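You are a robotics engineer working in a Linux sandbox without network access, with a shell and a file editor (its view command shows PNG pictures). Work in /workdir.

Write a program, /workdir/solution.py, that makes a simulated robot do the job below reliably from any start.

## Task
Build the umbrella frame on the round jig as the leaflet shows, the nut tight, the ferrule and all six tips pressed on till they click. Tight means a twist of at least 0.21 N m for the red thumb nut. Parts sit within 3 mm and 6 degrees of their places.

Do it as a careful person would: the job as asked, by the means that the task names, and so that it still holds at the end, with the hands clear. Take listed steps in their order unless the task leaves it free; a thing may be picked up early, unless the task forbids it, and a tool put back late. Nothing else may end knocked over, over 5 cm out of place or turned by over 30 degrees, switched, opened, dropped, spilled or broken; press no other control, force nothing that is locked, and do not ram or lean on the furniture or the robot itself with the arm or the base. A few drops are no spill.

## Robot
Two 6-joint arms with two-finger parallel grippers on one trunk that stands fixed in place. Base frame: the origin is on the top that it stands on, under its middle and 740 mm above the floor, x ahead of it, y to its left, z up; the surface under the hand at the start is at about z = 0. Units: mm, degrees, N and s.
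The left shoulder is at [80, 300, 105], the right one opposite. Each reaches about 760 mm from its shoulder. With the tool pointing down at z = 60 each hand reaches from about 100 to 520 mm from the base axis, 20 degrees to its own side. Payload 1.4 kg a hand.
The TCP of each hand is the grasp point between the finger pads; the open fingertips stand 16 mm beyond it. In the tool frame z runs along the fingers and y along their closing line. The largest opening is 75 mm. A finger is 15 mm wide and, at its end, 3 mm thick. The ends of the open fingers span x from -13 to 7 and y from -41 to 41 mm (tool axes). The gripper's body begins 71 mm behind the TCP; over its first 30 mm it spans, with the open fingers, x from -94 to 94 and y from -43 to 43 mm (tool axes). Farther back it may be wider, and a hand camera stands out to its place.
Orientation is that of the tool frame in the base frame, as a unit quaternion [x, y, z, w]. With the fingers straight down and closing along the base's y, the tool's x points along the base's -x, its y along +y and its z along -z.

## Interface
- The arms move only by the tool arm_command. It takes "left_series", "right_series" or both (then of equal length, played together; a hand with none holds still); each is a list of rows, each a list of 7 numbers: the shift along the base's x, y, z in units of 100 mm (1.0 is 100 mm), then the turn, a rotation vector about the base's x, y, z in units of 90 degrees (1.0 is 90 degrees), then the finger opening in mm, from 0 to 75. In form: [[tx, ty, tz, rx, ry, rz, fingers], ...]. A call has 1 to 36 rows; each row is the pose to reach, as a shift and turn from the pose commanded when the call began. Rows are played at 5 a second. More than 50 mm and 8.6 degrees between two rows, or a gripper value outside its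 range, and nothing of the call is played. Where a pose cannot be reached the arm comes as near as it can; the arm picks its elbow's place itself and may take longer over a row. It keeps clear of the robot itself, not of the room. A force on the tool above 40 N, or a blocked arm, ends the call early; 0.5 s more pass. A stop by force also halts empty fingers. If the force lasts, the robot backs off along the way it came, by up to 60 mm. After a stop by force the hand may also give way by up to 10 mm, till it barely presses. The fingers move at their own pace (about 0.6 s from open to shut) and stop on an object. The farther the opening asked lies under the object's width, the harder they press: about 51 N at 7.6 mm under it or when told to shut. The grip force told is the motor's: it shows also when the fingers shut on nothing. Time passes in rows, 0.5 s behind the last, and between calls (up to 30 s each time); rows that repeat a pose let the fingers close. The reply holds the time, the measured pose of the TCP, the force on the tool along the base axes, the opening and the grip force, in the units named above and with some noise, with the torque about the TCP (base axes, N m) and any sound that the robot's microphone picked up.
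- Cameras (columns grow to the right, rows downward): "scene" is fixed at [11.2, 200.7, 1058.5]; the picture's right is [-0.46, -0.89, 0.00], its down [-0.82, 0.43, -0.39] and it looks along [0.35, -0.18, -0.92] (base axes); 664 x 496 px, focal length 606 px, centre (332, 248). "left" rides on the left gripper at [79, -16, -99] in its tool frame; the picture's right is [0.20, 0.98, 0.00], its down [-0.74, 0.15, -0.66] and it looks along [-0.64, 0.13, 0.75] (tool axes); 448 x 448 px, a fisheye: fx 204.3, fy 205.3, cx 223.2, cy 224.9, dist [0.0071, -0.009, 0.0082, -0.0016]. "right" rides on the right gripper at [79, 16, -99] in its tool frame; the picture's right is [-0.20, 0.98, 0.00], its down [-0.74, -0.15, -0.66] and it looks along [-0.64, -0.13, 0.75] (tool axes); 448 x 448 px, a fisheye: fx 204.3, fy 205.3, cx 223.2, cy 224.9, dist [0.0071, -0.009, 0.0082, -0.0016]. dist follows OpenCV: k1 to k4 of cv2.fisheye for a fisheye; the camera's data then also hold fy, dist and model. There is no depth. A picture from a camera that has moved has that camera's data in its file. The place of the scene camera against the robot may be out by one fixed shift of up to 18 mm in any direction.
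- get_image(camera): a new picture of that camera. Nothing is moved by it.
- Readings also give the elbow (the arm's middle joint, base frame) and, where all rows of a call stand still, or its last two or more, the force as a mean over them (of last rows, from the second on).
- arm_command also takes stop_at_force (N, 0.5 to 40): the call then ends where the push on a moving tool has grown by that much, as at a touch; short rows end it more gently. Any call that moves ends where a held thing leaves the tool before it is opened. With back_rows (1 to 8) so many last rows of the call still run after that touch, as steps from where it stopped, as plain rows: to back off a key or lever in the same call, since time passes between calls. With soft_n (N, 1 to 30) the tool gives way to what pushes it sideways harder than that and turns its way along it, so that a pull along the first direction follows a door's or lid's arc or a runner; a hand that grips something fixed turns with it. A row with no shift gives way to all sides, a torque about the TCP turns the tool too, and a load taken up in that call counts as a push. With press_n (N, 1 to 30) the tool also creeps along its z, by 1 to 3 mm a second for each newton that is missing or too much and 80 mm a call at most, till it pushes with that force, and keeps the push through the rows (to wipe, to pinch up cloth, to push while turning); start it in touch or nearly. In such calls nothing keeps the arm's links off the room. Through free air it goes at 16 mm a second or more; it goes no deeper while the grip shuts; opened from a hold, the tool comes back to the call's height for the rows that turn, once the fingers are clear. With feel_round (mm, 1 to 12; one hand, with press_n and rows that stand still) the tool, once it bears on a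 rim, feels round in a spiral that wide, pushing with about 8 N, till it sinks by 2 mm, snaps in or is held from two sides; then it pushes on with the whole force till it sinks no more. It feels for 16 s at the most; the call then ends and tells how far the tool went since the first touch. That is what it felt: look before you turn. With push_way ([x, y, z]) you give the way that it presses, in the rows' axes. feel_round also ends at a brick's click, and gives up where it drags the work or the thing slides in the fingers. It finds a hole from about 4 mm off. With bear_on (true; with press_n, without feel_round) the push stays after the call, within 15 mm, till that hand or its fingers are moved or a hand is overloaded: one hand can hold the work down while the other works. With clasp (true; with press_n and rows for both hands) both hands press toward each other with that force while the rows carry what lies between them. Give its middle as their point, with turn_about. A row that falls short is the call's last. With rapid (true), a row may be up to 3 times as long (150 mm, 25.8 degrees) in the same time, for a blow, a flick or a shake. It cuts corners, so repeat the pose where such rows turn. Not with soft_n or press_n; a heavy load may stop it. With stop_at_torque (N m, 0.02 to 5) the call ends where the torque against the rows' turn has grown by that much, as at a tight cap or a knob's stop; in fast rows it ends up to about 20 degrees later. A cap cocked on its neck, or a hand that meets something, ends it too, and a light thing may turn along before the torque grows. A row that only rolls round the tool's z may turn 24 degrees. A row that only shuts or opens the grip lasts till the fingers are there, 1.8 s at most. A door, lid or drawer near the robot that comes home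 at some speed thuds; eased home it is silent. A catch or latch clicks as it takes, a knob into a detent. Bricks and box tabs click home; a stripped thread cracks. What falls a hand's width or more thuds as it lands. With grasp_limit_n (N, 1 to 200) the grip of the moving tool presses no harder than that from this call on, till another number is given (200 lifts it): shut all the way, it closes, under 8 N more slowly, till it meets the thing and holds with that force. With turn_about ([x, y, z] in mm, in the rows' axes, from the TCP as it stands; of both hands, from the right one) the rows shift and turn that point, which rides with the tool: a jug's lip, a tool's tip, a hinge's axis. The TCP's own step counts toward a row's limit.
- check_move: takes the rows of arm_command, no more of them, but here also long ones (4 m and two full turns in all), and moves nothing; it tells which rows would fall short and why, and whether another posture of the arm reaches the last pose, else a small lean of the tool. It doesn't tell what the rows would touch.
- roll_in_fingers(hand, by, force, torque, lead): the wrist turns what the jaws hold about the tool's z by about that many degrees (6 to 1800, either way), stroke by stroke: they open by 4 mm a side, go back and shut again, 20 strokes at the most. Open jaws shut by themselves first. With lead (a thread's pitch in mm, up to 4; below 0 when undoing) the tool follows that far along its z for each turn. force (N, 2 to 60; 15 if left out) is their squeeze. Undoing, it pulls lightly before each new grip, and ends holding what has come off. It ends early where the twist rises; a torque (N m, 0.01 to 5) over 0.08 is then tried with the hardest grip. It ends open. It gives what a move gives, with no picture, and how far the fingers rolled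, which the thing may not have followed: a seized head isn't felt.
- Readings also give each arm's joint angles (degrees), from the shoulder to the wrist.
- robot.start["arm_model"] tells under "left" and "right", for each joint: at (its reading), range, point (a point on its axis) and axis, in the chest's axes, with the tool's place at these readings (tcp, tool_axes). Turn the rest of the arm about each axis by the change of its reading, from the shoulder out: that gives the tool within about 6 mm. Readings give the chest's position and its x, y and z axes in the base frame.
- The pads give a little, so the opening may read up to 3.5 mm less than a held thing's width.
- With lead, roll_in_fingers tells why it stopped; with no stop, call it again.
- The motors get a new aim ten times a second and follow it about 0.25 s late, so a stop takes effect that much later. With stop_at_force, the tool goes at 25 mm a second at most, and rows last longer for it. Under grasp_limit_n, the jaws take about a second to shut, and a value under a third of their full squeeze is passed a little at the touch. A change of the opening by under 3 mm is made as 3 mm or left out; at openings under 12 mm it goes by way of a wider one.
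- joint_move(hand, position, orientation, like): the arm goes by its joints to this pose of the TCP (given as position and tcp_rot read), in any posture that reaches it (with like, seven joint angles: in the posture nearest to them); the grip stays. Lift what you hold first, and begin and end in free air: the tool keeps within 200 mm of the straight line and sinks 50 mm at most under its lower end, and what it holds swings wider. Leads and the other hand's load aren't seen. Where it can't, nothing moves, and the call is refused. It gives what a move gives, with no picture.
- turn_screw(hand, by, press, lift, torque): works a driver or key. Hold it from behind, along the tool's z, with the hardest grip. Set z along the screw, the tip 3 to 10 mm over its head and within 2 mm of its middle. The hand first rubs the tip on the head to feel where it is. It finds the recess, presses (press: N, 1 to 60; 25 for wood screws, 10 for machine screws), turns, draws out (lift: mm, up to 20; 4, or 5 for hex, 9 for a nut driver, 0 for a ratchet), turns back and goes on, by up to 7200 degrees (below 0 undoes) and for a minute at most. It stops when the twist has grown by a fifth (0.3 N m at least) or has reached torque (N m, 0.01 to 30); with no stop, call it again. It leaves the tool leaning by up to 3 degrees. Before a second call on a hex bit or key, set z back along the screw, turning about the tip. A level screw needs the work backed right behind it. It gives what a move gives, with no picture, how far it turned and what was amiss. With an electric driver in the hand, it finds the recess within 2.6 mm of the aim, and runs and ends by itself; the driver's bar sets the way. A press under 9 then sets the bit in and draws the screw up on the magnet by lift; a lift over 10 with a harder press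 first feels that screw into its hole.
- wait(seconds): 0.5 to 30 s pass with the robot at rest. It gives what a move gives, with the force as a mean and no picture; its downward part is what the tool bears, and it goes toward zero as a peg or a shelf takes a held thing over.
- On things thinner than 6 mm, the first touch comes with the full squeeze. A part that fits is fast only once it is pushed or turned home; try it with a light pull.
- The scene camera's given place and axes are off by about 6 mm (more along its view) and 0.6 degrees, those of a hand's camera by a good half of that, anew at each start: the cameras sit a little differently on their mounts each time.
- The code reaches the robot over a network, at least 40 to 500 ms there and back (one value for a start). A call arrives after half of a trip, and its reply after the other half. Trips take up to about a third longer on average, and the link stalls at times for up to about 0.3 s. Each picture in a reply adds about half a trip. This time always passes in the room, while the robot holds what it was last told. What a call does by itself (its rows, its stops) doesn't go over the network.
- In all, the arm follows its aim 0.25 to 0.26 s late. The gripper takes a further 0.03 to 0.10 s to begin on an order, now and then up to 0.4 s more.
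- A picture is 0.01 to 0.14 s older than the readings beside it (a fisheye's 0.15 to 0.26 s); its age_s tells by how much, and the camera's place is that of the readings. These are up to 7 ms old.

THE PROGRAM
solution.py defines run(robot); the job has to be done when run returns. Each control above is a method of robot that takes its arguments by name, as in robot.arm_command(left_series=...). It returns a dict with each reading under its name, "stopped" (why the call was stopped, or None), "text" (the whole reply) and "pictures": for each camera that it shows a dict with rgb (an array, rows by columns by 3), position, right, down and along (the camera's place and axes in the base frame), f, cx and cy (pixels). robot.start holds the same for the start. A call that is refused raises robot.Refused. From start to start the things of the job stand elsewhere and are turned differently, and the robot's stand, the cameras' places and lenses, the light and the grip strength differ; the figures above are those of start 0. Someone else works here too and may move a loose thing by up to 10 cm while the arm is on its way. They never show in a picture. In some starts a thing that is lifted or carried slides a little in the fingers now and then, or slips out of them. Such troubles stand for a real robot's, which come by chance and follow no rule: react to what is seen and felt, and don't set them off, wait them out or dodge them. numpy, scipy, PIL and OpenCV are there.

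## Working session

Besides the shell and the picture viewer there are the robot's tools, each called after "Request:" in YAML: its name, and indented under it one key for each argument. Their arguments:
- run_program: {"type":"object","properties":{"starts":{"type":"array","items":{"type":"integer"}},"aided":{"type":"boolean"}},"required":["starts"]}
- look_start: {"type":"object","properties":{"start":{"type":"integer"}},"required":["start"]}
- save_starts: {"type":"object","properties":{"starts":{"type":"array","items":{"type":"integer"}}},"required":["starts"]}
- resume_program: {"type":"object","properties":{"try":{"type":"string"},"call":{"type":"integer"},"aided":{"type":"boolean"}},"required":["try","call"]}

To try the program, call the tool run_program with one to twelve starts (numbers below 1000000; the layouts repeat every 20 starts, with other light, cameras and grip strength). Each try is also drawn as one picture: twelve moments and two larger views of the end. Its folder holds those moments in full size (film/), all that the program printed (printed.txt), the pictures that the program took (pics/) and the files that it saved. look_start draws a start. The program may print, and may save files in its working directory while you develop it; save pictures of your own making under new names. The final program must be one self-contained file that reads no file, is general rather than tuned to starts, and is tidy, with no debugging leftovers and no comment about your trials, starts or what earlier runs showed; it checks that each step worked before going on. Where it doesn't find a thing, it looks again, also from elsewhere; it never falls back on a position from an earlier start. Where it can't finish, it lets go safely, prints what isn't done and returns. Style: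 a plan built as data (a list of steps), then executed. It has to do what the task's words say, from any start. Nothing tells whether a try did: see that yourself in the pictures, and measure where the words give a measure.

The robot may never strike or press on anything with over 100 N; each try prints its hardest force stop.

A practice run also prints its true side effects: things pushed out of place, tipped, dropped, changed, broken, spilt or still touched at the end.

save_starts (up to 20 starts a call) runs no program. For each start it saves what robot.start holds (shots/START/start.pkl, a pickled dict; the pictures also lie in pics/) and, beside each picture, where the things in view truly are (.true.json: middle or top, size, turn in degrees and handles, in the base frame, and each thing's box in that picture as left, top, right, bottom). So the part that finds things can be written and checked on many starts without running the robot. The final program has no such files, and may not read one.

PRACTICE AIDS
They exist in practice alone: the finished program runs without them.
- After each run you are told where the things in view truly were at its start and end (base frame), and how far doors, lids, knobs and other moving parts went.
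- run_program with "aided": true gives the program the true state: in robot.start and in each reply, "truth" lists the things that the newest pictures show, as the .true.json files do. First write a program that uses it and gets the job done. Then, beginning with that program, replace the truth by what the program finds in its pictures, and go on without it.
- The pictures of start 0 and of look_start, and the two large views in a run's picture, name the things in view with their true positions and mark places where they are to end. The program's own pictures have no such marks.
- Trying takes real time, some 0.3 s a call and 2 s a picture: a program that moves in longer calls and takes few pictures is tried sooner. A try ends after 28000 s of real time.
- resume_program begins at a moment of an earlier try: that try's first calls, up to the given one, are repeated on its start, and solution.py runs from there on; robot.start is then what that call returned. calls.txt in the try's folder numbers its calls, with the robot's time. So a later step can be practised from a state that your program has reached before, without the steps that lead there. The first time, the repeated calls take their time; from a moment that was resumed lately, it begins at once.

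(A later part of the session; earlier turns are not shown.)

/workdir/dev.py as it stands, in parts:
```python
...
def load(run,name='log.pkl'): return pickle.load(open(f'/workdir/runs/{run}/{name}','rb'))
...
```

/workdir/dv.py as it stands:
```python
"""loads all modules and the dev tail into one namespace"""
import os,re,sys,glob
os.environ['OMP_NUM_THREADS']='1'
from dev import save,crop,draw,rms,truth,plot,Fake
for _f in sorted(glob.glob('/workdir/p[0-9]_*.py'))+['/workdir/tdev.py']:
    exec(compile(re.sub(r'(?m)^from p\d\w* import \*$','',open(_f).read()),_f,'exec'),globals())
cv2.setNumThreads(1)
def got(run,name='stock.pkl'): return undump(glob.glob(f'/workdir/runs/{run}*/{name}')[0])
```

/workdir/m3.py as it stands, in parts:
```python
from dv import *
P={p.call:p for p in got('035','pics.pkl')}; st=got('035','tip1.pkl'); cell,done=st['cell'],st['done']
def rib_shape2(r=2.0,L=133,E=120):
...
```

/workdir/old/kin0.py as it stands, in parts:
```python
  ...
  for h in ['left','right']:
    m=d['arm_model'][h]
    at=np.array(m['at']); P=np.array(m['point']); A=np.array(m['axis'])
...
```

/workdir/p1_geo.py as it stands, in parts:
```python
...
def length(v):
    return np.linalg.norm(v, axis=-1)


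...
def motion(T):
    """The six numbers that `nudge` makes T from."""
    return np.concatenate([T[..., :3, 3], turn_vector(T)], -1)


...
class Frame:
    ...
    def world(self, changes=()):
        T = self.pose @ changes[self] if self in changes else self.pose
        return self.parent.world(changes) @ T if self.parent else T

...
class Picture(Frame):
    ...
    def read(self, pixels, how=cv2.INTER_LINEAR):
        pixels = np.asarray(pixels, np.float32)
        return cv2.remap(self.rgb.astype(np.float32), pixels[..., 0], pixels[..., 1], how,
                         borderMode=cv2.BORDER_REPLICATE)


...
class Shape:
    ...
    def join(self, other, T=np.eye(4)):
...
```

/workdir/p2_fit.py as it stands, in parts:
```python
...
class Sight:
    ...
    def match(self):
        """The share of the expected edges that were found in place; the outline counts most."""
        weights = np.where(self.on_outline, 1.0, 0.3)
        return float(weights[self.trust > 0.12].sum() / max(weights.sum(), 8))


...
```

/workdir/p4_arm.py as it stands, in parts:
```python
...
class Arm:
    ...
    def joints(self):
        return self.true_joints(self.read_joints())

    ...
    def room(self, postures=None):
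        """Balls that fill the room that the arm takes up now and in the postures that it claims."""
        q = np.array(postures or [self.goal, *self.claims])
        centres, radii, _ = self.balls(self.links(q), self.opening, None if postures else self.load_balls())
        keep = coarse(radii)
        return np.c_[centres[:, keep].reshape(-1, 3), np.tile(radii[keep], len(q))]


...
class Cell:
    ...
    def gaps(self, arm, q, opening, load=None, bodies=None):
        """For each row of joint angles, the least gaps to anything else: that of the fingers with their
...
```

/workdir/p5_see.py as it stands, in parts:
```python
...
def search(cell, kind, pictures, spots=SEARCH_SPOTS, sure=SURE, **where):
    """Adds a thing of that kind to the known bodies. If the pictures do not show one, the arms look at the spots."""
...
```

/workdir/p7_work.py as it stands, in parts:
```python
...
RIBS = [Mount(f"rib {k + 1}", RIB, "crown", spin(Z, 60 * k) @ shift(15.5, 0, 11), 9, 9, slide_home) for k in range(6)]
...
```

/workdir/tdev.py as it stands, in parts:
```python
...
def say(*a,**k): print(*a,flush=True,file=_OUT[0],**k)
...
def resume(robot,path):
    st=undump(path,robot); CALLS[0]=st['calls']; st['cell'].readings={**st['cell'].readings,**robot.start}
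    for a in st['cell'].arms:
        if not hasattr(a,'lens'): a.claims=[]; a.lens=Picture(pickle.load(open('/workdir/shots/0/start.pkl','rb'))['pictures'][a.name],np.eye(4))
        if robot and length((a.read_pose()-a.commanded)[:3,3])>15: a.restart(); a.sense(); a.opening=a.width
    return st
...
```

```bash
cd /workdir; tail -22 runs/045_start44/say.txt | cut -c1-150; echo; awk '/DONE rib 2/{p=1} p' runs/045_start49/say.txt | cut -c1-150 | head -40; cat v3.py v2.py
```

```text
  after 126 0.97 56 [-0.1 -0.1  0.3 -0.1  0.1  0. ]
DONE spacer 127 221.0
take crown left 129 match 0.92 [-0.1 -0.1 -0.3 -0.   0.  -0.1]
  miss [-0.4 -0.2 -0.4] width 51.2 F [0.1, -2.0, 1.2]
  witness 80 0.50 -> 0.13 5 [ 9. 37. 69. 77. 47. 15.] [  -3. -119.  108.]
  first tilt 29 [ 48.  26.  62.  64.  83. -11.]
  watch 138 94 81 94 60 94 89 [ 0.8  2.6 50.2  0.7  0.5  0. ] inhand [ 0.4 -0.5 -0.5 -0.1] 
  watch 143 87 84 67 50 92 88 [ 0.6 -1.8  7.   0.1  0.2  0.5] inhand [ 0.5 -0.5 -0.5 -0.1] 
  enter [-0.3 -0.1 -9.4  0.1  0.2 -0. ] [0.8, -0.1, 1.5] []
  watch 148 88 89 85 90 91 88 [ 0.3  0.2 -9.3  0.1 -0.2  0. ] inhand [ 0.5 -0.5 -0.5 -0. ] 
  home [ 0.4 -0.8  0.  -0.1 -0.3  0. ] [1.2, -0.1, 1.1] []
  after 152 0.99 151 [-0.   0.1  0.1  0.   0.1 -0.1]
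DONE crown 153 261.6
take ferrule right 156 match 0.00 [0. 0. 0. 0. 0. 0.]
SETBACK room for the ribs 156 the ferrule is not where it was seen
take ferrule right 162 match 0.00 [0. 0. 0. 0. 0. 0.]
SETBACK room for the ribs 162 the ferrule is not where it was seen
take ferrule right 168 match 0.00 [0. 0. 0. 0. 0. 0.]
SETBACK room for the ribs 168 the ferrule is not where it was seen
take ferrule right 174 match 0.00 [0. 0. 0. 0. 0. 0.]
SETBACK room for the ribs 174 the ferrule is not where it was seen
GAVE UP the ferrule is not where it was seen

DONE rib 2 200 379.6
take rib right 202 match 0.85 [-0.6  0.3  0.4 -0.   0.  -0.1]
  miss [ 0.5 -0.6 -0.7] width 4.9 F [0.1, -0.8, 0.4]
  witness 80 0.99 -> 0.21 19 [ 33.  24.  76.  63.  52. -13.] [-12. 196.  86.]
  first tilt 12 [ 60.   8.  96.  76. 101. -91.]
  watch 211 98 90 99 93 91 95 97 96 [ 2.6  1.4 13.3  0.3 -0.7  0. ] inhand [-1.4  0.1 -1.  -0.2] 
  watch 214 87 92 99 92 89 95 98 95 [ 0.7 -1.5  3.3 -0.8 -0.  -0.1] inhand [-1.5  0.1 -0.8 -0.3] 
  enter [-2.6 -5.7 -0.5 -1.4  0.8  0.4] [0.1, 4.9, 6.4] []
  watch 221 75 93 100 95 72 95 97 94 [-1.2 -4.8 -0.4 -2.5  1.   1.3] inhand [-1.2 -0.1 -0.9 -0.3] 
  watch 225 79 93 99 94 68 97 97 96 [-1.1 -2.1  4.9  0.7  0.1 -0.3] inhand [-1.5  0.1 -0.8 -0.2] 
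  watch 228 58 92 100 96 77 97 97 96 [-1.2 -0.7  3.  -0.2 -0.1 -0.4] inhand [-1.5  0.3 -0.7 -0.4] 
  enter [-2.4 -5.9 -0.6 -1.7  1.  -0.1] [1.1, 2.1, 4.0] []
  watch 235 81 91 99 96 72 95 97 94 [-1.3 -5.9 -0.6 -3.   0.9  0.5] inhand [-1.3 -0.  -0.6 -0.5] 
  watch 239 79 91 100 95 75 91 97 96 [ 0.2 -1.6  3.9  0.7  0.1 -0.2] inhand [-1.6  0.  -0.9 -0.2] 
  enter [-1.6 -5.5 -0.3 -1.6  0.9 -0.2] [-0.4, 2.1, 4.9] []
  watch 246 52 93 100 95 68 93 97 96 [-1.2 -4.2 -0.7 -2.9  0.7 -0.2] inhand [-1.3  0.2 -0.8 -0.5] 
  watch 249 65 93 100 94 72 91 98 96 [-1.6 -2.2  4.6  1.3  0.2 -0.1] inhand [-1.5  0.3 -0.7 -0.4] 
  watch 253 62 95 99 94 87 91 98 96 [-2.2 -1.3  4.9 -0.8  0.2 -0.2] inhand [-1.5  0.2 -0.7 -0.3] 
  enter [-2.9 -5.4 -0.3 -1.6  0.6 -0.2] [0.1, 1.6, 5.8] []
  watch 260 79 92 100 97 61 93 97 96 [-1.3 -5.1 -0.4 -2.8  0.8  0.4] inhand [-1.2 -0.2 -0.9 -0.3] 
  watch 263 78 94 100 87 64 91 98 96 [-1.5 -0.5  5.   0.7 -0.2 -0.2] inhand [-1.6  0.2 -0.8 -0.3] 
  watch 267 88 92 99 91 77 87 96 96 [ 0.3 -0.6  3.9 -0.4  0.1 -0.1] inhand [-1.6  0.1 -0.8 -0.2] 
  enter [-1.7 -4.1 -0.5 -1.3  0.8  0.3] [-0.4, 0.4, 4.4] []
  watch 274 74 91 100 98 74 91 96 95 [-1.2 -3.1 -0.7 -2.5  0.7  0.5] inhand [-1.3  0.1 -0.7 -0.4] 
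  watch 277 72 88 100 96 72 91 98 96 [-0.6 -3.6  4.7  0.9  0.5  0. ] inhand [-1.5  0.2 -0.8 -0.2] 
  watch 283 60 90 99 92 66 91 97 95 [-1.9 -1.7  3.9 -0.2 -0.2 -0.3] inhand [-1.5  0.2 -0.6 -0.4] 
  watch 287 72 89 100 93 70 89 97 96 [-0.6 -2.4  2.9 -0.5  0.2  0.3] inhand [-1.5  0.2 -0.7 -0.3] 
  enter [-1.5 -6.4 -1.1 -1.3  0.7  0.3] [-0.1, 1.5, 5.4] []
  watch 294 94 95 99 96 75 95 97 96 [-1.3 -5.7 -0.8 -2.6  0.3  0.8] inhand [-1.1 -0.1 -0.6 -0.4] 
SETBACK rib 3 294 the rib does not go on
  set down [ 0.7  0.2 -0.5  0.  -0.1 -0.1] [-0.8, -0.8, 2.9]
take rib right 309 match 0.93 [-0.3  0.2  0.2 -0.  -0.  -0.3]
  miss [-0.7 -0.2 -0.6] width 4.9 F [-0.2, -0.3, 1.4]
  witness 80 0.99 -> 0.22 19 [ 32.  24.  76.  63.  52. -14.] [-13. 196.  86.]
  first tilt 12 [ 60.   9.  94.  77. 101. -90.]
  watch 318 47 87 99 91 77 95 96 95 [ 3.  -1.8 12.2  0.8 -0.3 -0.4] inhand [-2.7  0.3 -0.3 -0.6] 
  watch 324 78 79 100 94 72 89 98 96 [-1.4 -2.7  3.6 -0.6  0.1  0.3] inhand [-0.3 -0.  -0.  -0.3] 
  SLID [-3.4  0.1 -0.5  0.1 -0.4 -0.1] 0.71 0.91
  watch 330 73 92 100 90 81 97 97 95 [ 3.1 -1.5  2.9 -0.6 -0.2  0.2] inhand [ 0.4  0.1  0.2 -0.1] 
  watch 334 100 92 100 94 87 93 97 96 [ 1.  -0.7  4.5 -0.2  0.1  0.3] inhand [0.2 0.1 0.5 0.1] 
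from dv import *
P={p.call:p for p in got(sys.argv[1],'pics.pkl')}; cell=got(sys.argv[1],sys.argv[2])['cell']; ims=[]
for a in sys.argv[3:]:
    p=P[int(a)]; S=[Sight(p,b,[*p.robot,*cell.bodies]) for b in cell.bodies]
    ims.append(draw(S,(0,0,448,448),1.3,text=a,r=0.7))
save(ims,min(3,len(ims)))
from dv import *
P={p.call:p for p in got(sys.argv[1],'pics.pkl')}; ims=[]; top=[]
for a in sys.argv[2:]:
    p=P[int(a)]; B=[Body(s,T) for s,T in getattr(p,'scene',[])]
    S=[Sight(p,b,[*p.robot,*B]) for b in B[:getattr(p,'n',0)]]
    c=p.project(place(B[0].pose,eval(os.environ.get('AT','(0,0,0)')))); h=float(os.environ.get('H',30)); g=float(os.environ.get('G',1.8)); k=float(os.environ.get('W',300))/2/h
    top.append(draw(S,(c[0]-h,c[1]-h,c[0]+h,c[1]+h),k,g,text=a,r=0)); ims.append(draw(S,(c[0]-h,c[1]-h,c[0]+h,c[1]+h),k,g,text=a,r=1.3))
save(top+ims,len(ims))
```

```bash
cd /workdir; rm -f v/a.png; AT="(8,0,0)" H=45 W=280 python3 v2.py 045_start49 213 214 220 221; cp v/a.png v/b.png; python3 v3.py 045_start44 fail156.pkl 156 159 162; awk '/DONE rib 2/{p=1} p' runs/045_start49/say.txt | cut -c1-150 | sed -n '41,200p' | grep -v watch
```

```text
  enter [-1.  -3.4 -0.8 -1.6  0.8 -0.1] [-0.9, 1.0, 4.8] []
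  enter [-2.  -3.9 -1.  -1.2  0.9 -0. ] [-0.4, 1.2, 5.1] []
  enter [-1.6 -5.6 -0.4 -1.7  0.8 -0.2] [-0.8, 2.0, 4.2] []
  enter [-2.1 -4.7 -0.8 -1.3  0.4 -0.1] [-0.6, 1.2, 5.7] []
  enter [-1.9 -4.3 -0.6 -1.4  0.6  0. ] [0.3, 1.1, 3.4] []
  enter [-2.  -5.3 -0.9 -1.2  0.8 -0. ] [-0.3, 2.5, 7.3] []
SETBACK rib 3 409 the rib does not go on
  set down [-0.3 -0.6  0.6 -0.1  0.3 -0.2] [-0.9, 0.8, 3.3]
take rib right 425 match 0.96 [-0.8 -0.5  0.3 -0.   0.  -0.4]
  miss [-0.2  0.4 -0.5] width 4.9 F [0.8, -0.8, 0.2]
  witness 80 0.99 -> 0.21 19 [ 32.  24.  76.  63.  52. -13.] [-14. 196.  86.]
  first tilt 12 [ 60.   9.  94.  77. 101. -91.]
  enter [-2.2 -5.  -0.6 -1.7  0.9 -0. ] [-1.2, 1.8, 4.8] []
  enter [-1.6 -5.7 -0.7 -1.5  0.9  0. ] [-0.2, 2.3, 4.5] []
  enter [-1.4 -3.4 -0.3  0.6  1.  -0.1] [0.2, 1.5, 4.5] []
  enter [-1.4 -5.4 -0.6 -1.4  0.5  0.2] [-1.3, 2.6, 5.1] []
  enter [-1.8 -5.4 -0.6 -1.6  1.   0.2] [0.5, 2.8, 6.1] []
  enter [-2.  -6.8 -0.7 -1.4  0.6 -0.1] [0.3, 4.3, 5.7] []
SETBACK rib 3 494 the rib does not go on
  set down [-0.3  0.4 -0.   0.1 -0.1 -0. ] [-0.2, -0.2, 1.5]
take rib right 511 match 1.00 [ 0.2  0.4  0.  -0.   0.   0.2]
  miss [-0.4  0.4  1. ] width 4.9 F [0.3, -0.4, 1.3]
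  witness 80 0.99 -> 0.22 20 [ 32.  24.  76.  63.  52. -13.] [-14. 196.  86.]
  first tilt 12 [ 60.   9.  93.  78. 101. -91.]
  enter [-2.4 -5.6 -0.8 -1.4  0.8 -0.3] [0.3, 1.7, 4.8] []
  enter [-2.3 -4.5 -0.5 -1.4  0.9 -0.1] [-0.5, 1.4, 4.8] []
  enter [-1.1 -5.5 -0.8 -1.3  0.8 -0.1] [0.2, 2.2, 4.6] []
  enter [-2.  -4.6 -0.5 -1.5  0.2 -0.1] [-0.6, 1.6, 4.9] []
  enter [-2.1 -3.6 -1.  -1.2  0.6  0.2] [-0.2, 2.2, 4.4] []
  enter [-1.5 -6.3 -0.6 -1.4  0.8  0.1] [0.5, 2.4, 4.9] []
SETBACK rib 3 593 the rib does not go on
GAVE UP the rib does not go onTraceback (most recent call last):
  File "/workdir/v3.py", line 4, in <module>
    p=P[int(a)]; S=[Sight(p,b,[*p.robot,*cell.bodies]) for b in cell.bodies]
      ~^^^^^^^^
KeyError: 159
```

View /workdir/v/b.png

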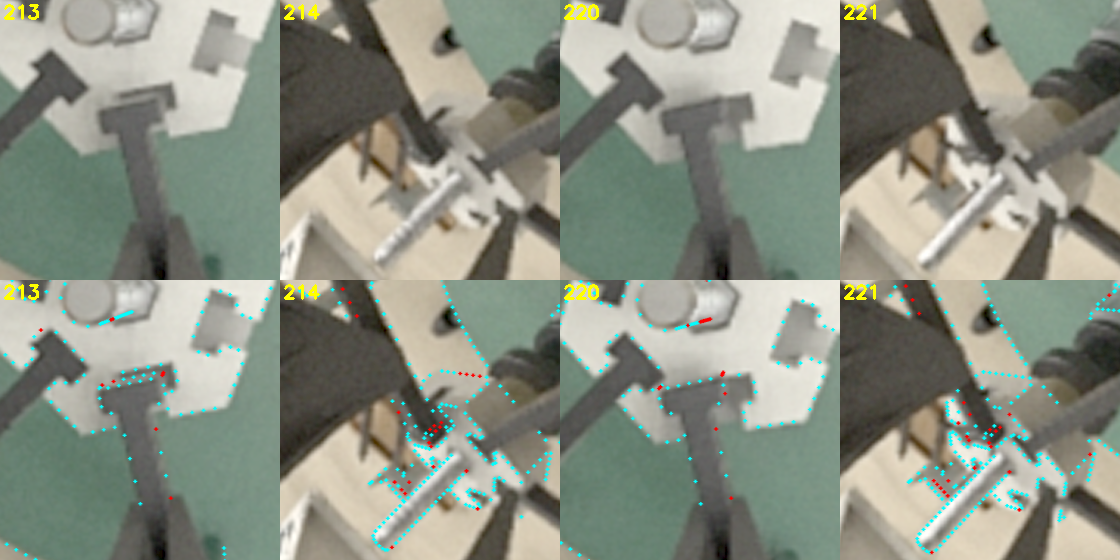

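View /workdir/v/a.png

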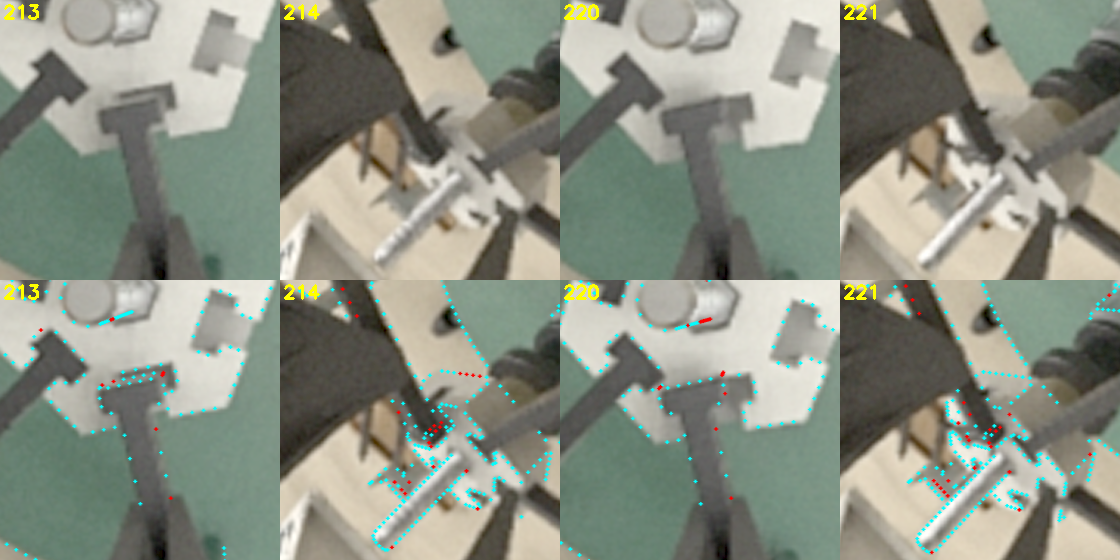

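```bash
cd /workdir; cat > q25.py <<'E'
from dv import *
np.set_printoptions(precision=1,suppress=True,linewidth=190)
run,a,b=sys.argv[1],int(sys.argv[2]),int(sys.argv[3]); h=sys.argv[4]
prev=None
for n,c,args,r in got(run,'log.pkl'):
    if a<=n<=b and c=='arm_command' and h+'_series' in args:
        rows=np.array(args[h+'_series']); print(n,len(rows),'cmd',rows[-1,:3]*100,rows[-1,3:6]*90,'pos',np.array(r[h+'_position']),'q',np.delete(r[h+'_joint angles'],2),'F',np.array(r[h+'_ft_force']),r.get('heard',''),(r['stopped'] or '')[:60])
E
python3 q25.py 045_start49 209 235 right; python3 - <<'E'
from dv import *
np.set_printoptions(precision=1,suppress=True,linewidth=190)
cell=got('045_start49','rib2.pkl')['cell']; print(motion(cell.placed['crown'].world()@RIBS[2].seat))
print([p.call for p in got('045_start44','pics.pkl') if 150<p.call<175])
E
```

```text
209 7 cmd [-0.1  0.2 -8. ] [-0. -0.  0.] pos [275.1 -88.  146.5] q [ 59.5   7.   95.3  81.  102.  -90.8] F [0.  0.1 1. ]  
212 7 cmd [ 3.8  2.  -9.8] [ 0.4 -1.   0. ] pos [277.7 -86.5 136.2] q [ 59.5   6.7  98.1  77.4 102.7 -90.6] F [0.5 0.7 1.2]  
215 8 cmd [ 0.8 -0.1  0.8] [-0.4  0.2  0.2] pos [278.9 -86.1 136.7] q [ 59.6   7.   97.7  77.9 103.  -91.2] F [0.6 0.2 0.9]  
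216 8 cmd [-0.4 -0.5  0.3] [ 0.1  0.1 -0.5] pos [278.  -86.9 138.4] q [ 59.5   7.1  97.2  78.6 102.8 -90.4] F [0.  0.7 0.1]  
217 7 cmd [ 0.5  0.3 -1.4] [ 0.  -0.2  0.5] pos [279.1 -86.9 136.9] q [ 59.4   7.   97.7  77.9 102.9 -91. ] F [-0.2 -0.1  0.5]  
218 8 cmd [-0.6  0.3  0.1] [-0.   0.1 -0. ] pos [278.3 -87.2 136.7] q [ 59.4   6.8  97.8  77.9 102.7 -91.3] F [0.3 0.1 0.8]  
219 7 cmd [  1.1   2.1 -11.8] [ 0.5 -0.3  0. ] pos [282.4 -84.3 131.7] q [ 59.4   6.8  99.2  75.4 103.5 -91.3] F [0.1 4.9 6.4]  
222 8 cmd [ 0.6 -1.5 12.7] [-1.7  1.  -1.3] pos [280.  -85.3 137.5] q [ 59.2   9.1  95.1  80.  102.7 -89.9] F [0.3 0.6 0.1]  
223 8 cmd [-0.1 -1.3  0.1] [ 0.1 -0.1  0.2] pos [280.5 -86.3 138. ] q [ 59.1   8.6  95.7  79.6 102.8 -90.2] F [-0.2 -0.2  0.8]  
226 7 cmd [-1.2  0.  -1.1] [ 1.1 -0.5  0.3] pos [279.4 -87.1 136.1] q [ 59.2   7.4  97.4  78.1 102.7 -90.4] F [ 0.2 -0.7  0.2]  
229 8 cmd [-0.5  1.4  1. ] [ 0.2 -0.2  0.5] pos [278.5 -85.5 137.6] q [ 59.6   7.2  97.2  78.2 102.8 -90.4] F [0.2 0.1 0.7]  
230 7 cmd [ 0.4 -0.2 -0.5] [0.2 0.1 0.1] pos [278.8 -85.4 137.4] q [ 59.4   7.   97.5  77.8 102.5 -91.1] F [ 0.  -0.2  1.1]  
231 7 cmd [ 0.1 -0.3 -0.3] [-0.1 -0.1 -0.4] pos [278.9 -86.2 137.6] q [ 59.3   7.1  97.4  78.  102.6 -90.4] F [0.3 0.7 0.6]  
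232 7 cmd [-0.   0.5 -0.5] [-0.2 -0.   0.3] pos [279.5 -85.8 135.7] q [ 59.4   7.5  97.4  77.8 102.9 -90.5] F [-0.7 -0.7 -0.3]  
233 7 cmd [  1.    2.  -10.7] [ 0.4 -0.3  0. ] pos [282.9 -82.8 131.6] q [ 59.6   7.1  99.1  75.1 103.7 -90.4] F [1.1 2.1 4. ]  
[308.2 -87.8 108.9   0.3  -0.1 151.1]
[152, 156, 158, 160, 162, 164, 166, 168, 170, 172, 174]
```

```bash
cd /workdir; rm -f v/a.png; python3 v3.py 045_start44 fail156.pkl 156 158 160
```

```text
(no output)
```

View /workdir/v/a.png

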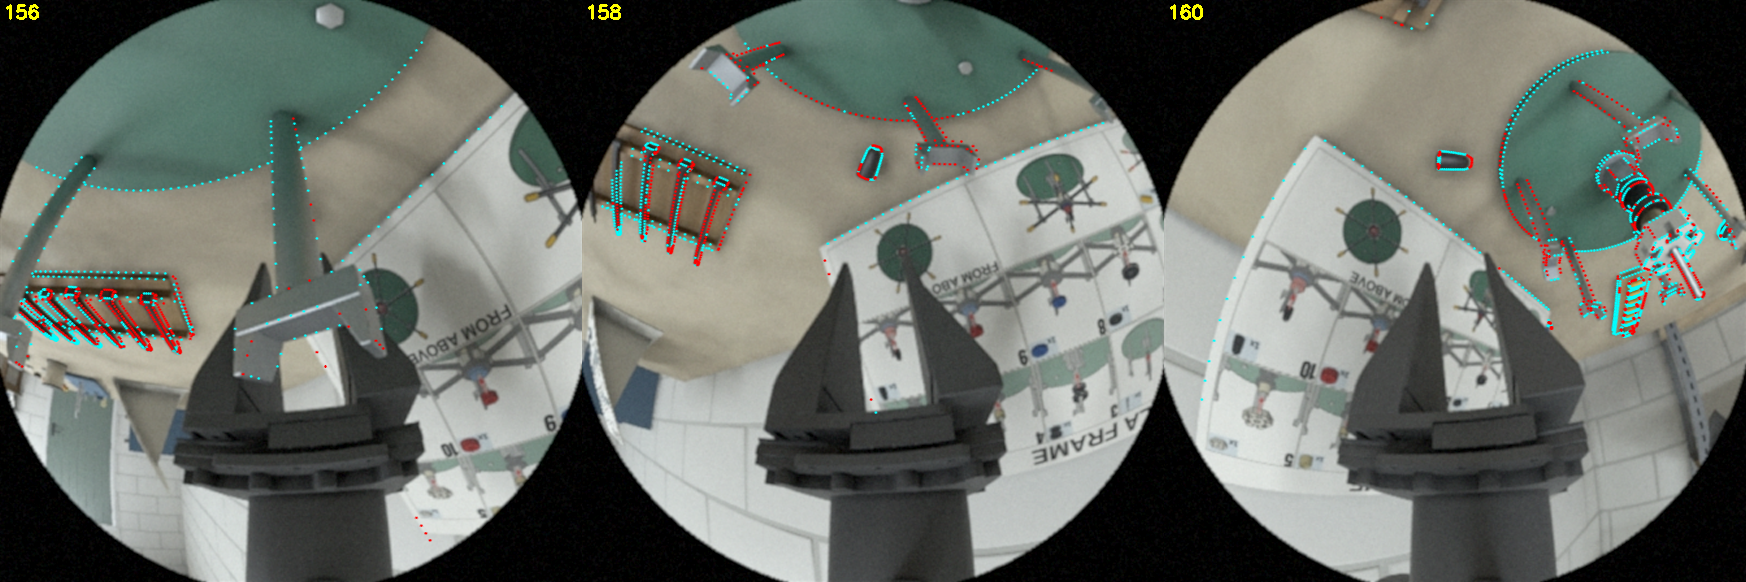

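```bash
cd /workdir; grep -h -o -H "SETBACK.*" runs/04[2-5]*/say.txt runs/0[34]*/printed.txt 2>/dev/null | grep -v "did not click" | cut -c6-170 | sed 's/\/printed.txt//; s/\/say.txt//; s/SETBACK//' | awk '{k=$1 $2 $3; if(!(k in s)){print; s[k]=1}}' | head -50; echo; grep -c SLID runs/045*/say.txt; grep -h -E "untwist|swings" runs/045_start4[2358]/say.txt | cut -c1-120; grep -h "  after" runs/045*/say.txt | awk '{print $3}' | sort -n | head -20 | tr '\n' ' '
```

```text
043_start27: look round 72 the right arm was stopped: row 5 (row 5: joint 4 at its end (1 is at the shoulder); short by 17.0 mm and 5.0 degrees)
045_start41: tip 2 681 the left arm was stopped: row 10 (row 10: joint 4 at its end (1 is at the shoulder); short by 4.0 mm and 2.0 degrees)
045_start44: room for the ribs 156 the ferrule is not where it was seen
045_start46: crown 130 the right arm was stopped: row 2 (row 2: the arm would meet the robot's body; short by 3.0 mm and 0.0 degrees)
045_start46: crown 141 the right arm was stopped: row 2 (row 2: the arm would meet the robot's body; short by 5.0 mm and 0.0 degrees)
045_start46: crown 153 the right arm was stopped: row 3 (row 3: the arm would meet the robot's body; short by 3.0 mm and 0.0 degrees)
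045_start46: crown 165 the right arm was stopped: row 2 (row 2: the arm would meet the robot's body; short by 3.0 mm and 0.0 degrees)
045_start47: spacer 111 the left arm was stopped: stopped in row 3 (left hand): the force on the tool passed its limit at 40 N (the readings are from 
045_start47: spacer 131 the left arm was stopped: stopped in row 4 (left hand): the force on the tool passed its limit at 47 N (the readings are from 
045_start47: spacer 149 the left arm was stopped: stopped in row 3 (left hand): the force on the tool passed its limit at 40 N (the readings are from 
045_start47: spacer 150 the left arm was stopped: stopped in row 5 (left hand): the force on the tool passed its limit at 43 N (the readings are from 
045_start49: rib 3 294 the rib does not go on
045_start50: spacer 109 the spacer is not where it was seen
045_start50: rib 6 319 the right arm was stopped: row 3 (row 3: the arm would meet the robot's body; short by 3.0 mm and 0.0 degrees)
033_start0: the grip on the tip failed
036_start0: the tip does not go on
038_start0: ferrule home 612 no hand gets at the ferrule
039_start0: tip 3 725 no clear way for the right arm
040_start0: ribs straight 926 no hand gets at the tip
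041_start0: nut tight 486 the nut does not show on the shaft
042_start21: rib 3 217 no grip serves for the rib 3
042_start22: cover 314 the cover is not where it was seen
042_start22: ferrule 511 no grip serves for the ferrule
042_start22: ferrule 516 no grip serves for the ferrule
042_start22: ferrule 520 no grip serves for the ferrule
042_start22: ferrule 524 no grip serves for the ferrule
042_start23: ferrule 497 no grip serves for the ferrule
042_start23: ferrule 501 no grip serves for the ferrule
042_start23: ferrule 505 no grip serves for the ferrule
042_start23: ferrule 509 no grip serves for the ferrule
042_start24: ferrule 510 no grip serves for the ferrule
042_start24: ferrule 514 no grip serves for the ferrule
042_start24: ferrule 518 no grip serves for the ferrule
042_start24: ferrule 522 no grip serves for the ferrule

runs/045_start41/say.txt:4
runs/045_start42/say.txt:0
runs/045_start43/say.txt:2
runs/045_start44/say.txt:0
runs/045_start45/say.txt:2
runs/045_start46/say.txt:0
runs/045_start47/say.txt:2
runs/045_start48/say.txt:0
runs/045_start49/say.txt:1
runs/045_start50/say.txt:0
  swings 509 [-6.6 -7.  -5.6 -6.3 -4.5]
  untwist -2.4 [0.06, -0.01, 0.0] None
  swings 511 [-6.8 -7.3 -6.  -6.9 -5. ]
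  untwist -2.6 [0.04, 0.01, -0.01] None
  swings 513 [-5.1 -5.5 -6.  -7.3 -3.9]
  untwist -2.1 [0.12, 0.07, -0.09] None
  swings 515 [-0.8 -1.9 -2.5 -2.7  0.3]
  untwist -0.7 [0.03, 0.11, -0.18] None
  swings 517 [ 0.9 -0.2 -0.5 -1.4  0.6]
  swings 519 [ 1.4  0.3 -0.9 -1.1  3.2]
  swings 971 [-1.6 -1.2 -0.6 -0.8  1.2 -1.8]
  swings 566 [-6.4 -6.9 -6.9 -7.1 -7.  -5.6]
  untwist -2.7 [0.03, 0.02, -0.02] None
  swings 568 [-6.6 -7.5 -7.3 -7.1 -6.7 -6.1]
  untwist -2.7 [-0.03, -0.01, -0.02] None
  swings 570 [-6.9 -7.4 -6.9 -6.9 -5.9]
  untwist -2.7 [-0.05, 0.06, -0.07] None
  swings 572 [-2.7  4.8 -2.9 -2.9 -3.5 -3.4]
  untwist -1.1 [-0.03, 0.02, -0.13] None
  swings 574 [-0.7 -0.7 -0.7 -1.1  0.1]
  swings 576 [-0.6 -0.3 -0.8 -1.  -0.2]
  swings 1047 [-3.4 -3.  -1.4 -3.7  0.4 -2.9]
  swings 1056 [-3.2 -3.2  0.  -0.4 -3.1]
  swings 1066 [ 0.2 -2.6 -0.2 -0.8 -3.1]
  swings 1075 [-0.  -2.3 -1.5 -0.3 -0.1 -2.1]
  swings 1087 [ 0.2 -1.5 -0.3 -1.1 -2.7]
  swings 1097 [-0.1 -1.2 -1.4 -0.3 -0.6 -0.1]
  swings 541 [-6.4 -7.1 -7.  -6.5 -5.3]
  untwist -2.5 [0.01, -0.03, -0.02] None
  swings 543 [-6.6 -4.  -6.9 -6.9 -5.5]
  untwist -2.5 [0.04, 0.0, -0.04] None
  swings 545 [-7.2 -6.3 -6.9 -7.2 -4.6]
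  untwist -2.7 [0.03, 0.06, -0.09] None
  swings 547 [-2.3 -2.9 -3.6 -4.3 -4.1]
  untwist -1.4 [0.09, 0.0, -0.17] None
  swings 549 [ 0.3 -0.3 -1.1 -1.3  2.6]
  swings 551 [ 1.  -0.  -0.8 -1.4  1.4]
  swings 851 [-2.2 -3.7 -0.4 -1.5 -2.2]
  swings 863 [-2.1 -0.9 -0.2 -1.4 -2.1]
  swings 501 [-6.6 -7.  -6.7 -6.6 -5.9]
  untwist -2.6 [0.01, -0.02, -0.02] None
  swings 503 [-7.  -7.5 -6.6 -6.8 -5.4]
  untwist -2.7 [0.02, 0.03, -0.07] None
  swings 505 [-3.8 -3.9 -4.4 -5.3 -2.1]
  untwist -1.5 [0.02, 0.06, -0.1] None
  swings 507 [-0.6 -2.8 -1.6 -1.5  1.8]
  untwist -0.6 [0.0, 0.09, -0.12] None
  swings 509 [-0.3  4.3 -0.8 -1.4  1.8]
  swings 511 [-0.1 -0.3 -1.5 -1.5  2.9]
  swings 866 [-1.  -2.3 -1.2 -1.9  1.7  1.9]
  swings 877 [-1.  -0.  -1.2 -1.9  2.9  2. ]
  swings 886 [-0.7  0.3 -1.9  0.4  1.6]
0.24 0.42 0.42 0.43 0.48 0.74 0.74 0.76 0.81 0.81 0.82 0.82 0.82 0.82 0.84 0.84 0.84 0.85 0.85 0.86 
```

```bash
cd /workdir; for s in 42 43 45 48 41; do grep -E "  stroke" runs/045_start$s/say.txt | tail -4 | cut -c1-140; grep -E "  strokes" runs/045_start$s/say.txt; done; grep -B12 -E "  after [0-9]+ 0\.[0-4]" runs/045*/say.txt | grep -E "take|after" | cut -c10-120
```

```text
  stroke 491 gap 0.46 [0.0, -0.01, 0.09] [-0.6, -1.5, -0.7] None []
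  stroke 496 gap 0.07 [0.1, -0.04, 0.19] [0.5, -1.8, -0.6] None []
  stroke 501 gap -0.16 [-0.05, 0.04, 0.12] [-0.1, -1.3, -1.3] stopped in row 9 ( []
  stroke 506 gap -0.24 [-0.08, 0.1, 0.11] [-2.3, -0.8, -0.8] stopped in row 4 ( []
  strokes right -280.0 -420.0 36.00000000000001
  stroke 548 gap 0.61 [0.01, 0.06, 0.07] [-2.1, -1.3, -0.6] None []
  stroke 553 gap 0.18 [-0.04, 0.03, 0.09] [-1.2, -1.6, -1.2] None []
  stroke 558 gap -0.17 [0.06, 0.02, 0.09] [-1.1, -0.4, 0.8] stopped in row 21  []
  stroke 563 gap -0.38 [-0.01, 0.06, 0.05] [-1.9, -0.1, 0.1] stopped in row 4 ( []
  strokes right -295.0 -435.0 24.00000000000002
  stroke 523 gap 0.35 [0.1, -0.03, 0.09] [-0.3, -4.0, -0.6] None []
  stroke 528 gap 0.08 [0.17, 0.0, 0.15] [0.5, -1.4, 0.2] None []
  stroke 533 gap -0.28 [-0.01, 0.12, 0.12] [-1.2, -1.4, 0.1] stopped in row 10  []
  stroke 538 gap -0.32 [-0.02, 0.08, 0.08] [-1.6, -0.8, -1.2] stopped in row 4 ( []
  strokes right -280.0 -420.0 36.00000000000001
  stroke 483 gap 0.74 [-0.03, 0.0, -0.01] [0.2, 0.6, -0.9] None []
  stroke 488 gap 0.47 [0.01, 0.05, 0.14] [2.7, 2.1, 1.3] None []
  stroke 493 gap 0.15 [0.1, 0.01, 0.12] [1.1, 0.4, -0.8] stopped in row 32  []
  stroke 498 gap -0.04 [-0.08, 0.09, 0.06] [-2.5, -1.3, -0.3] stopped in row 4 ( []
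  strokes right -285.0 -420.0 36.00000000000001
  stroke 516 gap 0.89 [-0.06, -0.03, 0.11] [-1.9, -0.3, -0.7] None []
  stroke 521 gap 0.38 [-0.14, -0.06, 0.21] [-2.5, 1.2, 0.3] None []
  stroke 526 gap 0.21 [0.13, 0.0, 0.19] [-1.3, 3.0, -2.1] stopped in row 7 ( []
  stroke 531 gap 0.13 [0.07, 0.05, 0.08] [-0.8, 4.0, -2.6] stopped in row 4 ( []
  strokes left -5.0 -145.0 48.0
start41/say.txt-take rib right 223 match 0.71 [ 0.6  0.9 -0.2  0.  -0.  -0.3]
start41/say.txt-take rib left 237 match 0.96 [ 0.3 -0.7  0.4 -0.  -0.   0.1]
start41/say.txt:  after 258 0.42 90 [-0.4  0.9 -0.6 -0.3 -0.  -0.1]
start41/say.txt-take rib right 262 match 0.86 [ 0.5 -0.8 -0.1  0.  -0.   0.1]
start41/say.txt:  after 283 0.43 87 [ 0.   0.4  0.8 -0.1 -0.1 -0.1]
start41/say.txt-take rib right 286 match 0.89 [ 0.9 -0.5  0.1  0.  -0.  -0.2]
start41/say.txt:  after 305 0.24 95 [ 0.3  0.7  0.2 -0.2  0.5 -0.2]
start42/say.txt:  after 762 0.48 52 [-0.3 -0.4  0.2  0.1  0.1  0. ]
start43/say.txt-take rib right 292 match 0.98 [-1.  -0.3  0.4 -0.   0.   0.1]
start43/say.txt-take rib right 305 match 0.93 [-1.6  1.3  0.5  0.1  0.  -0. ]
start43/say.txt:  after 329 0.42 102 [-0.  -0.9 -1.1  0.2 -0.   0.7]
```

```bash
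cd /workdir; python3 q25.py 045_start41 672 684 left | cut -c1-230; python3 - <<'E'
from dv import *
np.set_printoptions(precision=1,suppress=True,linewidth=190)
st=pickle.load(open('shots/0/start.pkl','rb'))
m=st['arm_model']['left']; print(type(m)); 
for j in (m['joints'] if 'joints' in m else m): print(j if not isinstance(j,dict) else j['range'],end=' ')
print()
for n,c,a,r in got('045_start41','log.pkl'):
    if n in (677,678,681): print(n,r['text'][:420].replace('\n',' | '))
cell=got('045_start41','tip1.pkl')['cell']; print(cell.left.errors,cell.right.errors)
for n,c,a,r in got('045_start41','log.pkl'):
    if n in (677,713):
        cell.readings=r
        for arm in cell.arms: arm.goal=arm.joints(); arm.opening=arm.width
        print(cell.left.goal,cell.right.goal,cell.gaps(cell.left,cell.left.goal[None],10).T)
        A=cell.left.room();B=cell.right.room(); D=length(A[:,None,:3]-B[:,:3])-A[:,3:]-B[:,3]; i,j=np.unravel_index(D.argmin(),D.shape); print(D.min(),A[i],B[j])
E
```

```text
672 7 cmd [ -0.2 -12.   -0. ] [-0.  0. -0.] pos [359.4 154.9 122.6] q [ 21.9  -4.6 111.9  57.4  96.  113.2] F [-1.1  2.4  0.7]  
675 4 cmd [  1.1 -18.6   6.8] [-4.4 -0.7 -2. ] pos [360.3 150.8 123.6] q [ 22.3  -4.3 111.5  57.2  95.5 113.5] F [ 0.7  4.  -0.6]  
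676 3 cmd [  0.3 -10.5   3.9] [-2.2 -0.3 -1.1] pos [360.2 147.5 124.2] q [ 22.5  -4.1 111.2  57.2  94.8 113.8] F [-1.2  6.2  0. ]  
677 3 cmd [  0.1 -12.5   4.3] [-2.2 -0.4 -1.1] pos [359.4 146.  124.2] q [ 22.8  -4.  111.1  57.3  94.8 114.1] F [1.  8.1 0.5]  
678 1 cmd [-0.8  2.  -1.5] [ 0.6  0.1 -0.1] pos [359.5 145.9 123.5] q [ 22.8  -3.9 111.1  57.4  94.9 114.1] F [-0.9  7.7 -0.9]  
679 5 cmd [ 0.4 34.4 -0.1] [ 0.  0. -0.] pos [359.1 153.4 128.9] q [ 18.   -6.  113.2  55.1  88.4 107.9] F [ 2.  -0.5 -1. ]  
681 13 cmd [102.  112.5 -58.1] [ 12.6  13.2 -86.9] pos [425.1 156.2 114.6] q [10.7 41.5 55.  89.4 72.5 33.6] F [-10.7 -16.1  -0.7]  
682 6 cmd [ 36.  138.7 -50. ] [ 14.8 -10.6 -19.4] pos [470.3 312.3  60.8] q [-0.7 39.7 65.2 71.9 94.8  8.1] F [0.1 0.9 0. ]  stopped in row 4 (left hand): the held thing left the tool; 
683 8 cmd [-11.7  10.1  90.1] [ -7.2 -10.4 -44.4] pos [459.6 322.3 149.3] q [ -3.3  26.2  65.7  76.   80.5 -37.3] F [ 4.1 -1.1  1.6]  
<class 'dict'>
at range point axis slides tcp tool_axes 
677 clock: 1240.0 | left_position: [359.4, 146.0, 124.2] | left_tcp_rot: [0.712, -0.688, 0.11, -0.089] | left_ft_force: [1.0, 8.1, 0.5] | left_moment: [0.06, 0.01, 0.01] | left_grip_width: 10.4 | left_grasp_force: 52.4 | left_joint angles: [22.8, -4.0, 0.0, 111.1, 57.3, 94.8, 114.1] | left_elbow: [61.9, 298.9, 368.1] | left hand out of reach, approached as far as the arm can: row 2 (row 2: the arm would meet the other arm; short by 4.0 mm
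678 clock: 1240.8 | left_position: [359.5, 145.9, 123.5] | left_tcp_rot: [0.712, -0.688, 0.109, -0.088] | left_ft_force: [-0.9, 7.7, -0.9] | left_moment: [0.08, -0.01, 0.02] | left_grip_width: 10.4 | left_grasp_force: 52.0 | left_joint angles: [22.8, -3.9, 0.0, 111.1, 57.4, 94.9, 114.1] | left_elbow: [61.9, 298.9, 368.1] | right_position: [460.4, 112.7, 224.6] | right_tcp_rot: [0.707, -0.512, -0.186, -0.452] | right_ft_force: [-1.9, -0.8, -0.
681 clock: 1249.2 | left_position: [425.1, 156.2, 114.6] | left_tcp_rot: [-0.204, 0.966, -0.122, -0.105] | left_ft_force: [-10.7, -16.1, -0.7] | left_moment: [-0.04, -0.12, 0.91] | left_grip_width: 14.4 | left_grasp_force: 52.1 | left_joint angles: [10.7, 41.5, 0.0, 55.0, 89.4, 72.5, 33.6] | left_elbow: [251.2, 264.0, 303.1] | left hand out of reach, approached as far as the arm can: row 10 (row 10: joint 4 at its end (1 is at the shoulde
[ 0.  -0.6  0.8  0.  -0.2 -3.   0.3 -0.2  0.9  0.3  0.2  0.1  0.2] [-0.9 -0.3  0.6  0.5 -2.7 -0.6  0.3 -0.1  0.6  0.4  0.2  0.   0.2]
[ 22.8  -4.2 111.7  57.8  94.7 111.1] [ 39.7  31.1  60.6  37.3  57.5 -52.9] [[ 2. 20.]]
45.13045333416743 [338.8  69.4 227.   19. ] [399.8  58.9 273.   13. ]
[ 23.4  -0.7 107.7  56.1  89.7 106.8] [ 39.3  31.   61.   37.1  56.7 -53.8] [[ 1.5 10.4]]
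35.3530152308158 [342.2  53.5 239.7  19. ] [401.1  56.4 272.3  13. ]
```

```bash
cd /workdir; python3 - <<'E'
from dv import *
st=pickle.load(open('shots/0/start.pkl','rb'))
print(st['arm_model']['left']['range'])
for n,c,a,r in got('045_start41','log.pkl'):
    if n in (677,682): print(n,[l for l in r['text'].split('\n') if 'reach' in l or 'stopp' in l or 'command' in l])
for n,c,a,r in got('045_start47','log.pkl'):
    if n in (111,): print(n,[l for l in r['text'].split('\n') if 'reach' in l or 'stopp' in l or 'command' in l])
E
python3 q25.py 045_start46 127 133 right | cut -c1-200; python3 q25.py 045_start41 711 718 left | cut -c1-200
```

```text
[[-148.0, 173.0], [-88.0, 118.0], [0.0, 0.0], [2.0, 175.0], [-88.0, 88.0], [2.0, 178.0], [-118.0, 118.0]]
677 ['left hand out of reach, approached as far as the arm can: row 2 (row 2: the arm would meet the other arm; short by 4.0 mm and 1.0 degrees)']
682 ['stopped in row 4 (left hand): the held thing left the tool; the commanded pose is now the measured one']
111 ['stopped in row 3 (left hand): the force on the tool passed its limit at 40 N (the readings are from after the stop); the commanded pose is now the measured one']
127 24 cmd [-183.6  538.1 -211.6] [ -0.2  -0.1 116.8] pos [117.3 180.2  67. ] q [ 81.5  28.6  84.9  35.7  79.1 -22.9] F [-0.6 -1.5  0.2]  
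129 7 cmd [  0.4   2.7 -27. ] [-0.1 -0.   0.2] pos [118.2 181.9  41.2] q [ 81.2  30.3  88.2  30.7  78.5 -23.5] F [-1.1 -5.3  0.4]  
130 5 cmd [  0.7   0.3 -11.6] [-0.1 -0.2 -0.3] pos [118.8 182.4  40.2] q [ 81.2  30.4  88.5  30.3  78.5 -23.5] F [ 0.5 -0.3  1.4]  
131 5 cmd [ 0.6 -1.2 34.4] [-0.3 -0.3 -0.3] pos [119.4 180.2  66.4] q [ 81.2  29.2  83.9  36.7  79.  -23.1] F [ 0.3 -0.6 -1.2]  
132 24 cmd [ 182.7 -539.9  202.5] [   0.2    0.1 -117. ] pos [ 305.3 -360.3  271.8] q [-12.2 -15.   85.3  77.6  91.4  -3.2] F [-0.6  0.2 -1.9]  
712 4 cmd [ -0.1 -18.5   6.1] [-4.4 -0.4 -2. ] pos [370.9 138.9 128.6] q [ 20.9  -1.1 107.8  56.8  90.7 107.6] F [-2.4  1.9 -1.5]  
713 3 cmd [ -0.8 -25.8   4.2] [-2.3 -0.3 -1. ] pos [370.9 119.9 132. ] q [ 23.4  -0.5 107.2  55.7  89.8 109.8] F [-0.7  0.9 -0.3]  
714 2 cmd [-0.5 21.2 -7.9] [5.6 1.  2.5] pos [369.7 137.7 125.7] q [ 23.1   0.1 106.4  58.9  94.6 110.5] F [-1.3  0.8 -1. ]  
```

```bash
cd /workdir; cat > q26.py <<'E'
import sys,re,glob
import numpy as np
for f in sorted(glob.glob('runs/%s*/say.txt'%sys.argv[1])):
    t=open(f).read()
    if 'DONE ferrule home' not in t: continue
    t=t[t.index('DONE ferrule home'):]
    for blk in re.split(r'(?m)^(?=take tip)',t)[1:]:
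        L=blk.split('\n'); ent=None; out=[]; n=0; w=None
        for l in L:
            if l.startswith('  enter'): ent=[float(x) for x in re.search(r'\[(.*?)\]',l).group(1).split()]; n+=1
            if l.startswith('  watch'): w=[float(x) for x in re.search(r'\[(.*?)\]',l).group(1).split()]; m=l.split('[')[0].split()[2:6]
            if re.match(r'  \d',l): p=l.split(); out.append(p[2]+('*' if 'snap' in l else ''))
        if out: print(f[5:16],'n',n,'enter z %.1f'%ent[2],'watch',w[:5],m,' '.join(out))
E
python3 q26.py 045
```

```text
045_start41 n 1 enter z -5.0 watch [0.3, 0.1, -2.6, -2.0, -1.0] ['92', '88', '92', '93'] 1.6 5.6 7.8 10.6 15.3*
045_start41 n 1 enter z -5.1 watch [0.2, 0.2, -4.8, -0.4, -1.4] ['100', '93', '92', '85'] 1.3 4.6 6.1
045_start41 n 1 enter z -7.5 watch [-2.5, -3.5, -7.1, 1.5, -0.8] ['88', '93', '22', '25'] 15.9 34.6
045_start42 n 2 enter z -3.9 watch [0.3, -0.2, -3.1, -0.7, -0.8] ['94', '98', '91', '87'] 1.1 5.0 7.5 9.9 14.9*
045_start42 n 1 enter z -1.8 watch [0.2, 1.5, -1.9, 0.0, -0.8] ['97', '89', '74', '92'] -4.1 -3.0 -2.1 -0.9 0.0 0.7 1.6 2.3
045_start42 n 1 enter z -4.1 watch [-0.2, 0.0, -3.4, 0.4, 0.3] ['95', '91', '80', '97'] 0.3 3.3 5.4 11.0*
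045_start42 n 1 enter z -5.6 watch [0.4, -0.5, -6.8, 0.1, -1.1] ['100', '98', '62', '77'] 1.1 4.4 6.9 11.3*
045_start42 n 1 enter z -4.9 watch [0.0, -0.2, -2.9, 1.3, -1.7] ['99', '84', '95', '95'] 1.3 5.2 7.9 9.7 14.5*
045_start42 n 1 enter z -5.1 watch [-0.2, -0.3, -3.5, 0.8, -0.1] ['91', '100', '88', '83'] 1.3 4.9 7.0 12.3*
045_start42 n 1 enter z -2.5 watch [-2.0, -3.9, -3.2, 1.0, -1.9] ['82', '90', '41', '88'] -2.5 -1.9 -1.3 -0.7 0.4 1.1 1.8 2.3 3.1
045_start42 n 1 enter z -4.5 watch [0.1, 0.3, -6.2, -0.2, 0.2] ['81', '97', '65', '87'] -0.2 2.7 4.6 6.1 10.3*
045_start43 n 1 enter z -4.7 watch [-0.1, 0.0, -4.2, -0.6, -1.1] ['97', '98', '92', '64'] 2.5 6.8 9.5 11.5 16.4*
045_start43 n 1 enter z -5.0 watch [-0.1, 0.3, -5.4, -1.4, -1.2] ['98', '94', '68', '83'] 0.4 4.1 6.1 7.5 12.3*
045_start43 n 1 enter z -2.7 watch [-3.0, 1.3, -2.2, 1.2, -0.4] ['100', '95', '75', '60'] -2.9 -2.1 -1.2 -0.7 0.2 0.7 1.2 1.9 3.0
045_start43 n 1 enter z -5.8 watch [1.1, 3.3, -4.5, -1.0, -0.4] ['100', '100', '0', '96'] 1.7 5.5 7.6 12.1*
045_start43 n 1 enter z -4.0 watch [0.6, 0.3, -3.8, 0.7, -0.4] ['96', '100', '89', '87'] 1.4 5.7 8.5 14.3*
045_start43 n 1 enter z -8.7 watch [0.5, 1.8, -9.2, 0.6, -4.5] ['84', '0', '62', '87'] 10.5 25.3
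045_start43 n 1 enter z -3.4 watch [0.1, 0.1, -2.3, 0.7, -1.9] ['90', '95', '90', '81'] 0.3 4.0 5.7 7.4 11.9*
045_start43 n 1 enter z -2.1 watch [0.1, -1.0, -1.9, 1.2, -0.1] ['82', '97', '70', '78'] -3.7 -2.7 -2.0 -0.6 0.6 1.4 2.3
045_start43 n 1 enter z -3.9 watch [-0.2, -0.2, -3.9, -0.2, -0.7] ['88', '96', '89', '74'] 0.3 3.3 5.5 8.2 13.0*
045_start45 n 1 enter z -4.6 watch [0.6, 0.2, -2.9, -0.8, -0.9] ['97', '98', '92', '86'] 2.0 5.8 8.5 11.0 15.9*
045_start45 n 1 enter z -4.3 watch [-0.1, -0.1, -3.0, 0.5, -0.6] ['98', '93', '85', '91'] 1.6 3.6 5.7 10.8*
045_start45 n 1 enter z -5.8 watch [-0.8, 0.8, -5.4, -0.2, -1.1] ['85', '93', '47', '85'] 2.7 4.9 7.0 8.2 12.4*
045_start45 n 1 enter z -4.4 watch [0.1, -0.2, -2.4, 1.0, -1.3] ['100', '94', '96', '89'] 1.5 5.5 8.0 10.0 14.6*
045_start45 n 1 enter z -4.5 watch [0.1, 0.0, -3.4, -0.0, 0.0] ['93', '96', '85', '86'] 1.1 4.0 5.9 10.9*
045_start45 n 1 enter z -3.8 watch [-2.7, -3.3, -3.2, 1.7, -2.3] ['59', '88', '88', '43'] -0.1 3.4 5.4 7.7 12.2*
045_start48 n 1 enter z -4.5 watch [-0.4, 0.3, -2.0, -1.2, -1.4] ['85', '98', '98', '90'] 1.7 5.6 7.9 10.4 15.4*
045_start48 n 1 enter z -4.3 watch [0.0, 0.2, -5.2, -2.3, -1.2] ['93', '99', '80', '77'] 0.6 4.1 6.4 11.3*
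045_start48 n 1 enter z -4.8 watch [1.2, 0.4, -5.5, -0.2, -0.2] ['100', '94', '75', '100'] 0.5 4.1 6.0 10.9*
045_start48 n 1 enter z -4.6 watch [-0.1, 0.2, -3.0, 1.2, -1.3] ['87', '91', '94', '96'] 0.9 4.5 6.6 8.5 13.3*
045_start48 n 1 enter z -1.6 watch [1.6, -0.4, -2.1, 0.7, -1.0] ['98', '98', '82', '83'] -3.8 -2.9 -2.0 -0.8 0.3 1.2 1.5 2.3
045_start48 n 1 enter z -3.7 watch [-0.0, 0.2, -5.6, 0.1, -0.6] ['94', '97', '84', '81'] -0.2 3.2 5.1 10.2*
045_start48 n 1 enter z -5.3 watch [-0.3, -0.0, -3.1, 0.4, -1.1] ['93', '94', '99', '78'] 1.1 4.5 7.4 8.7 13.1*
```

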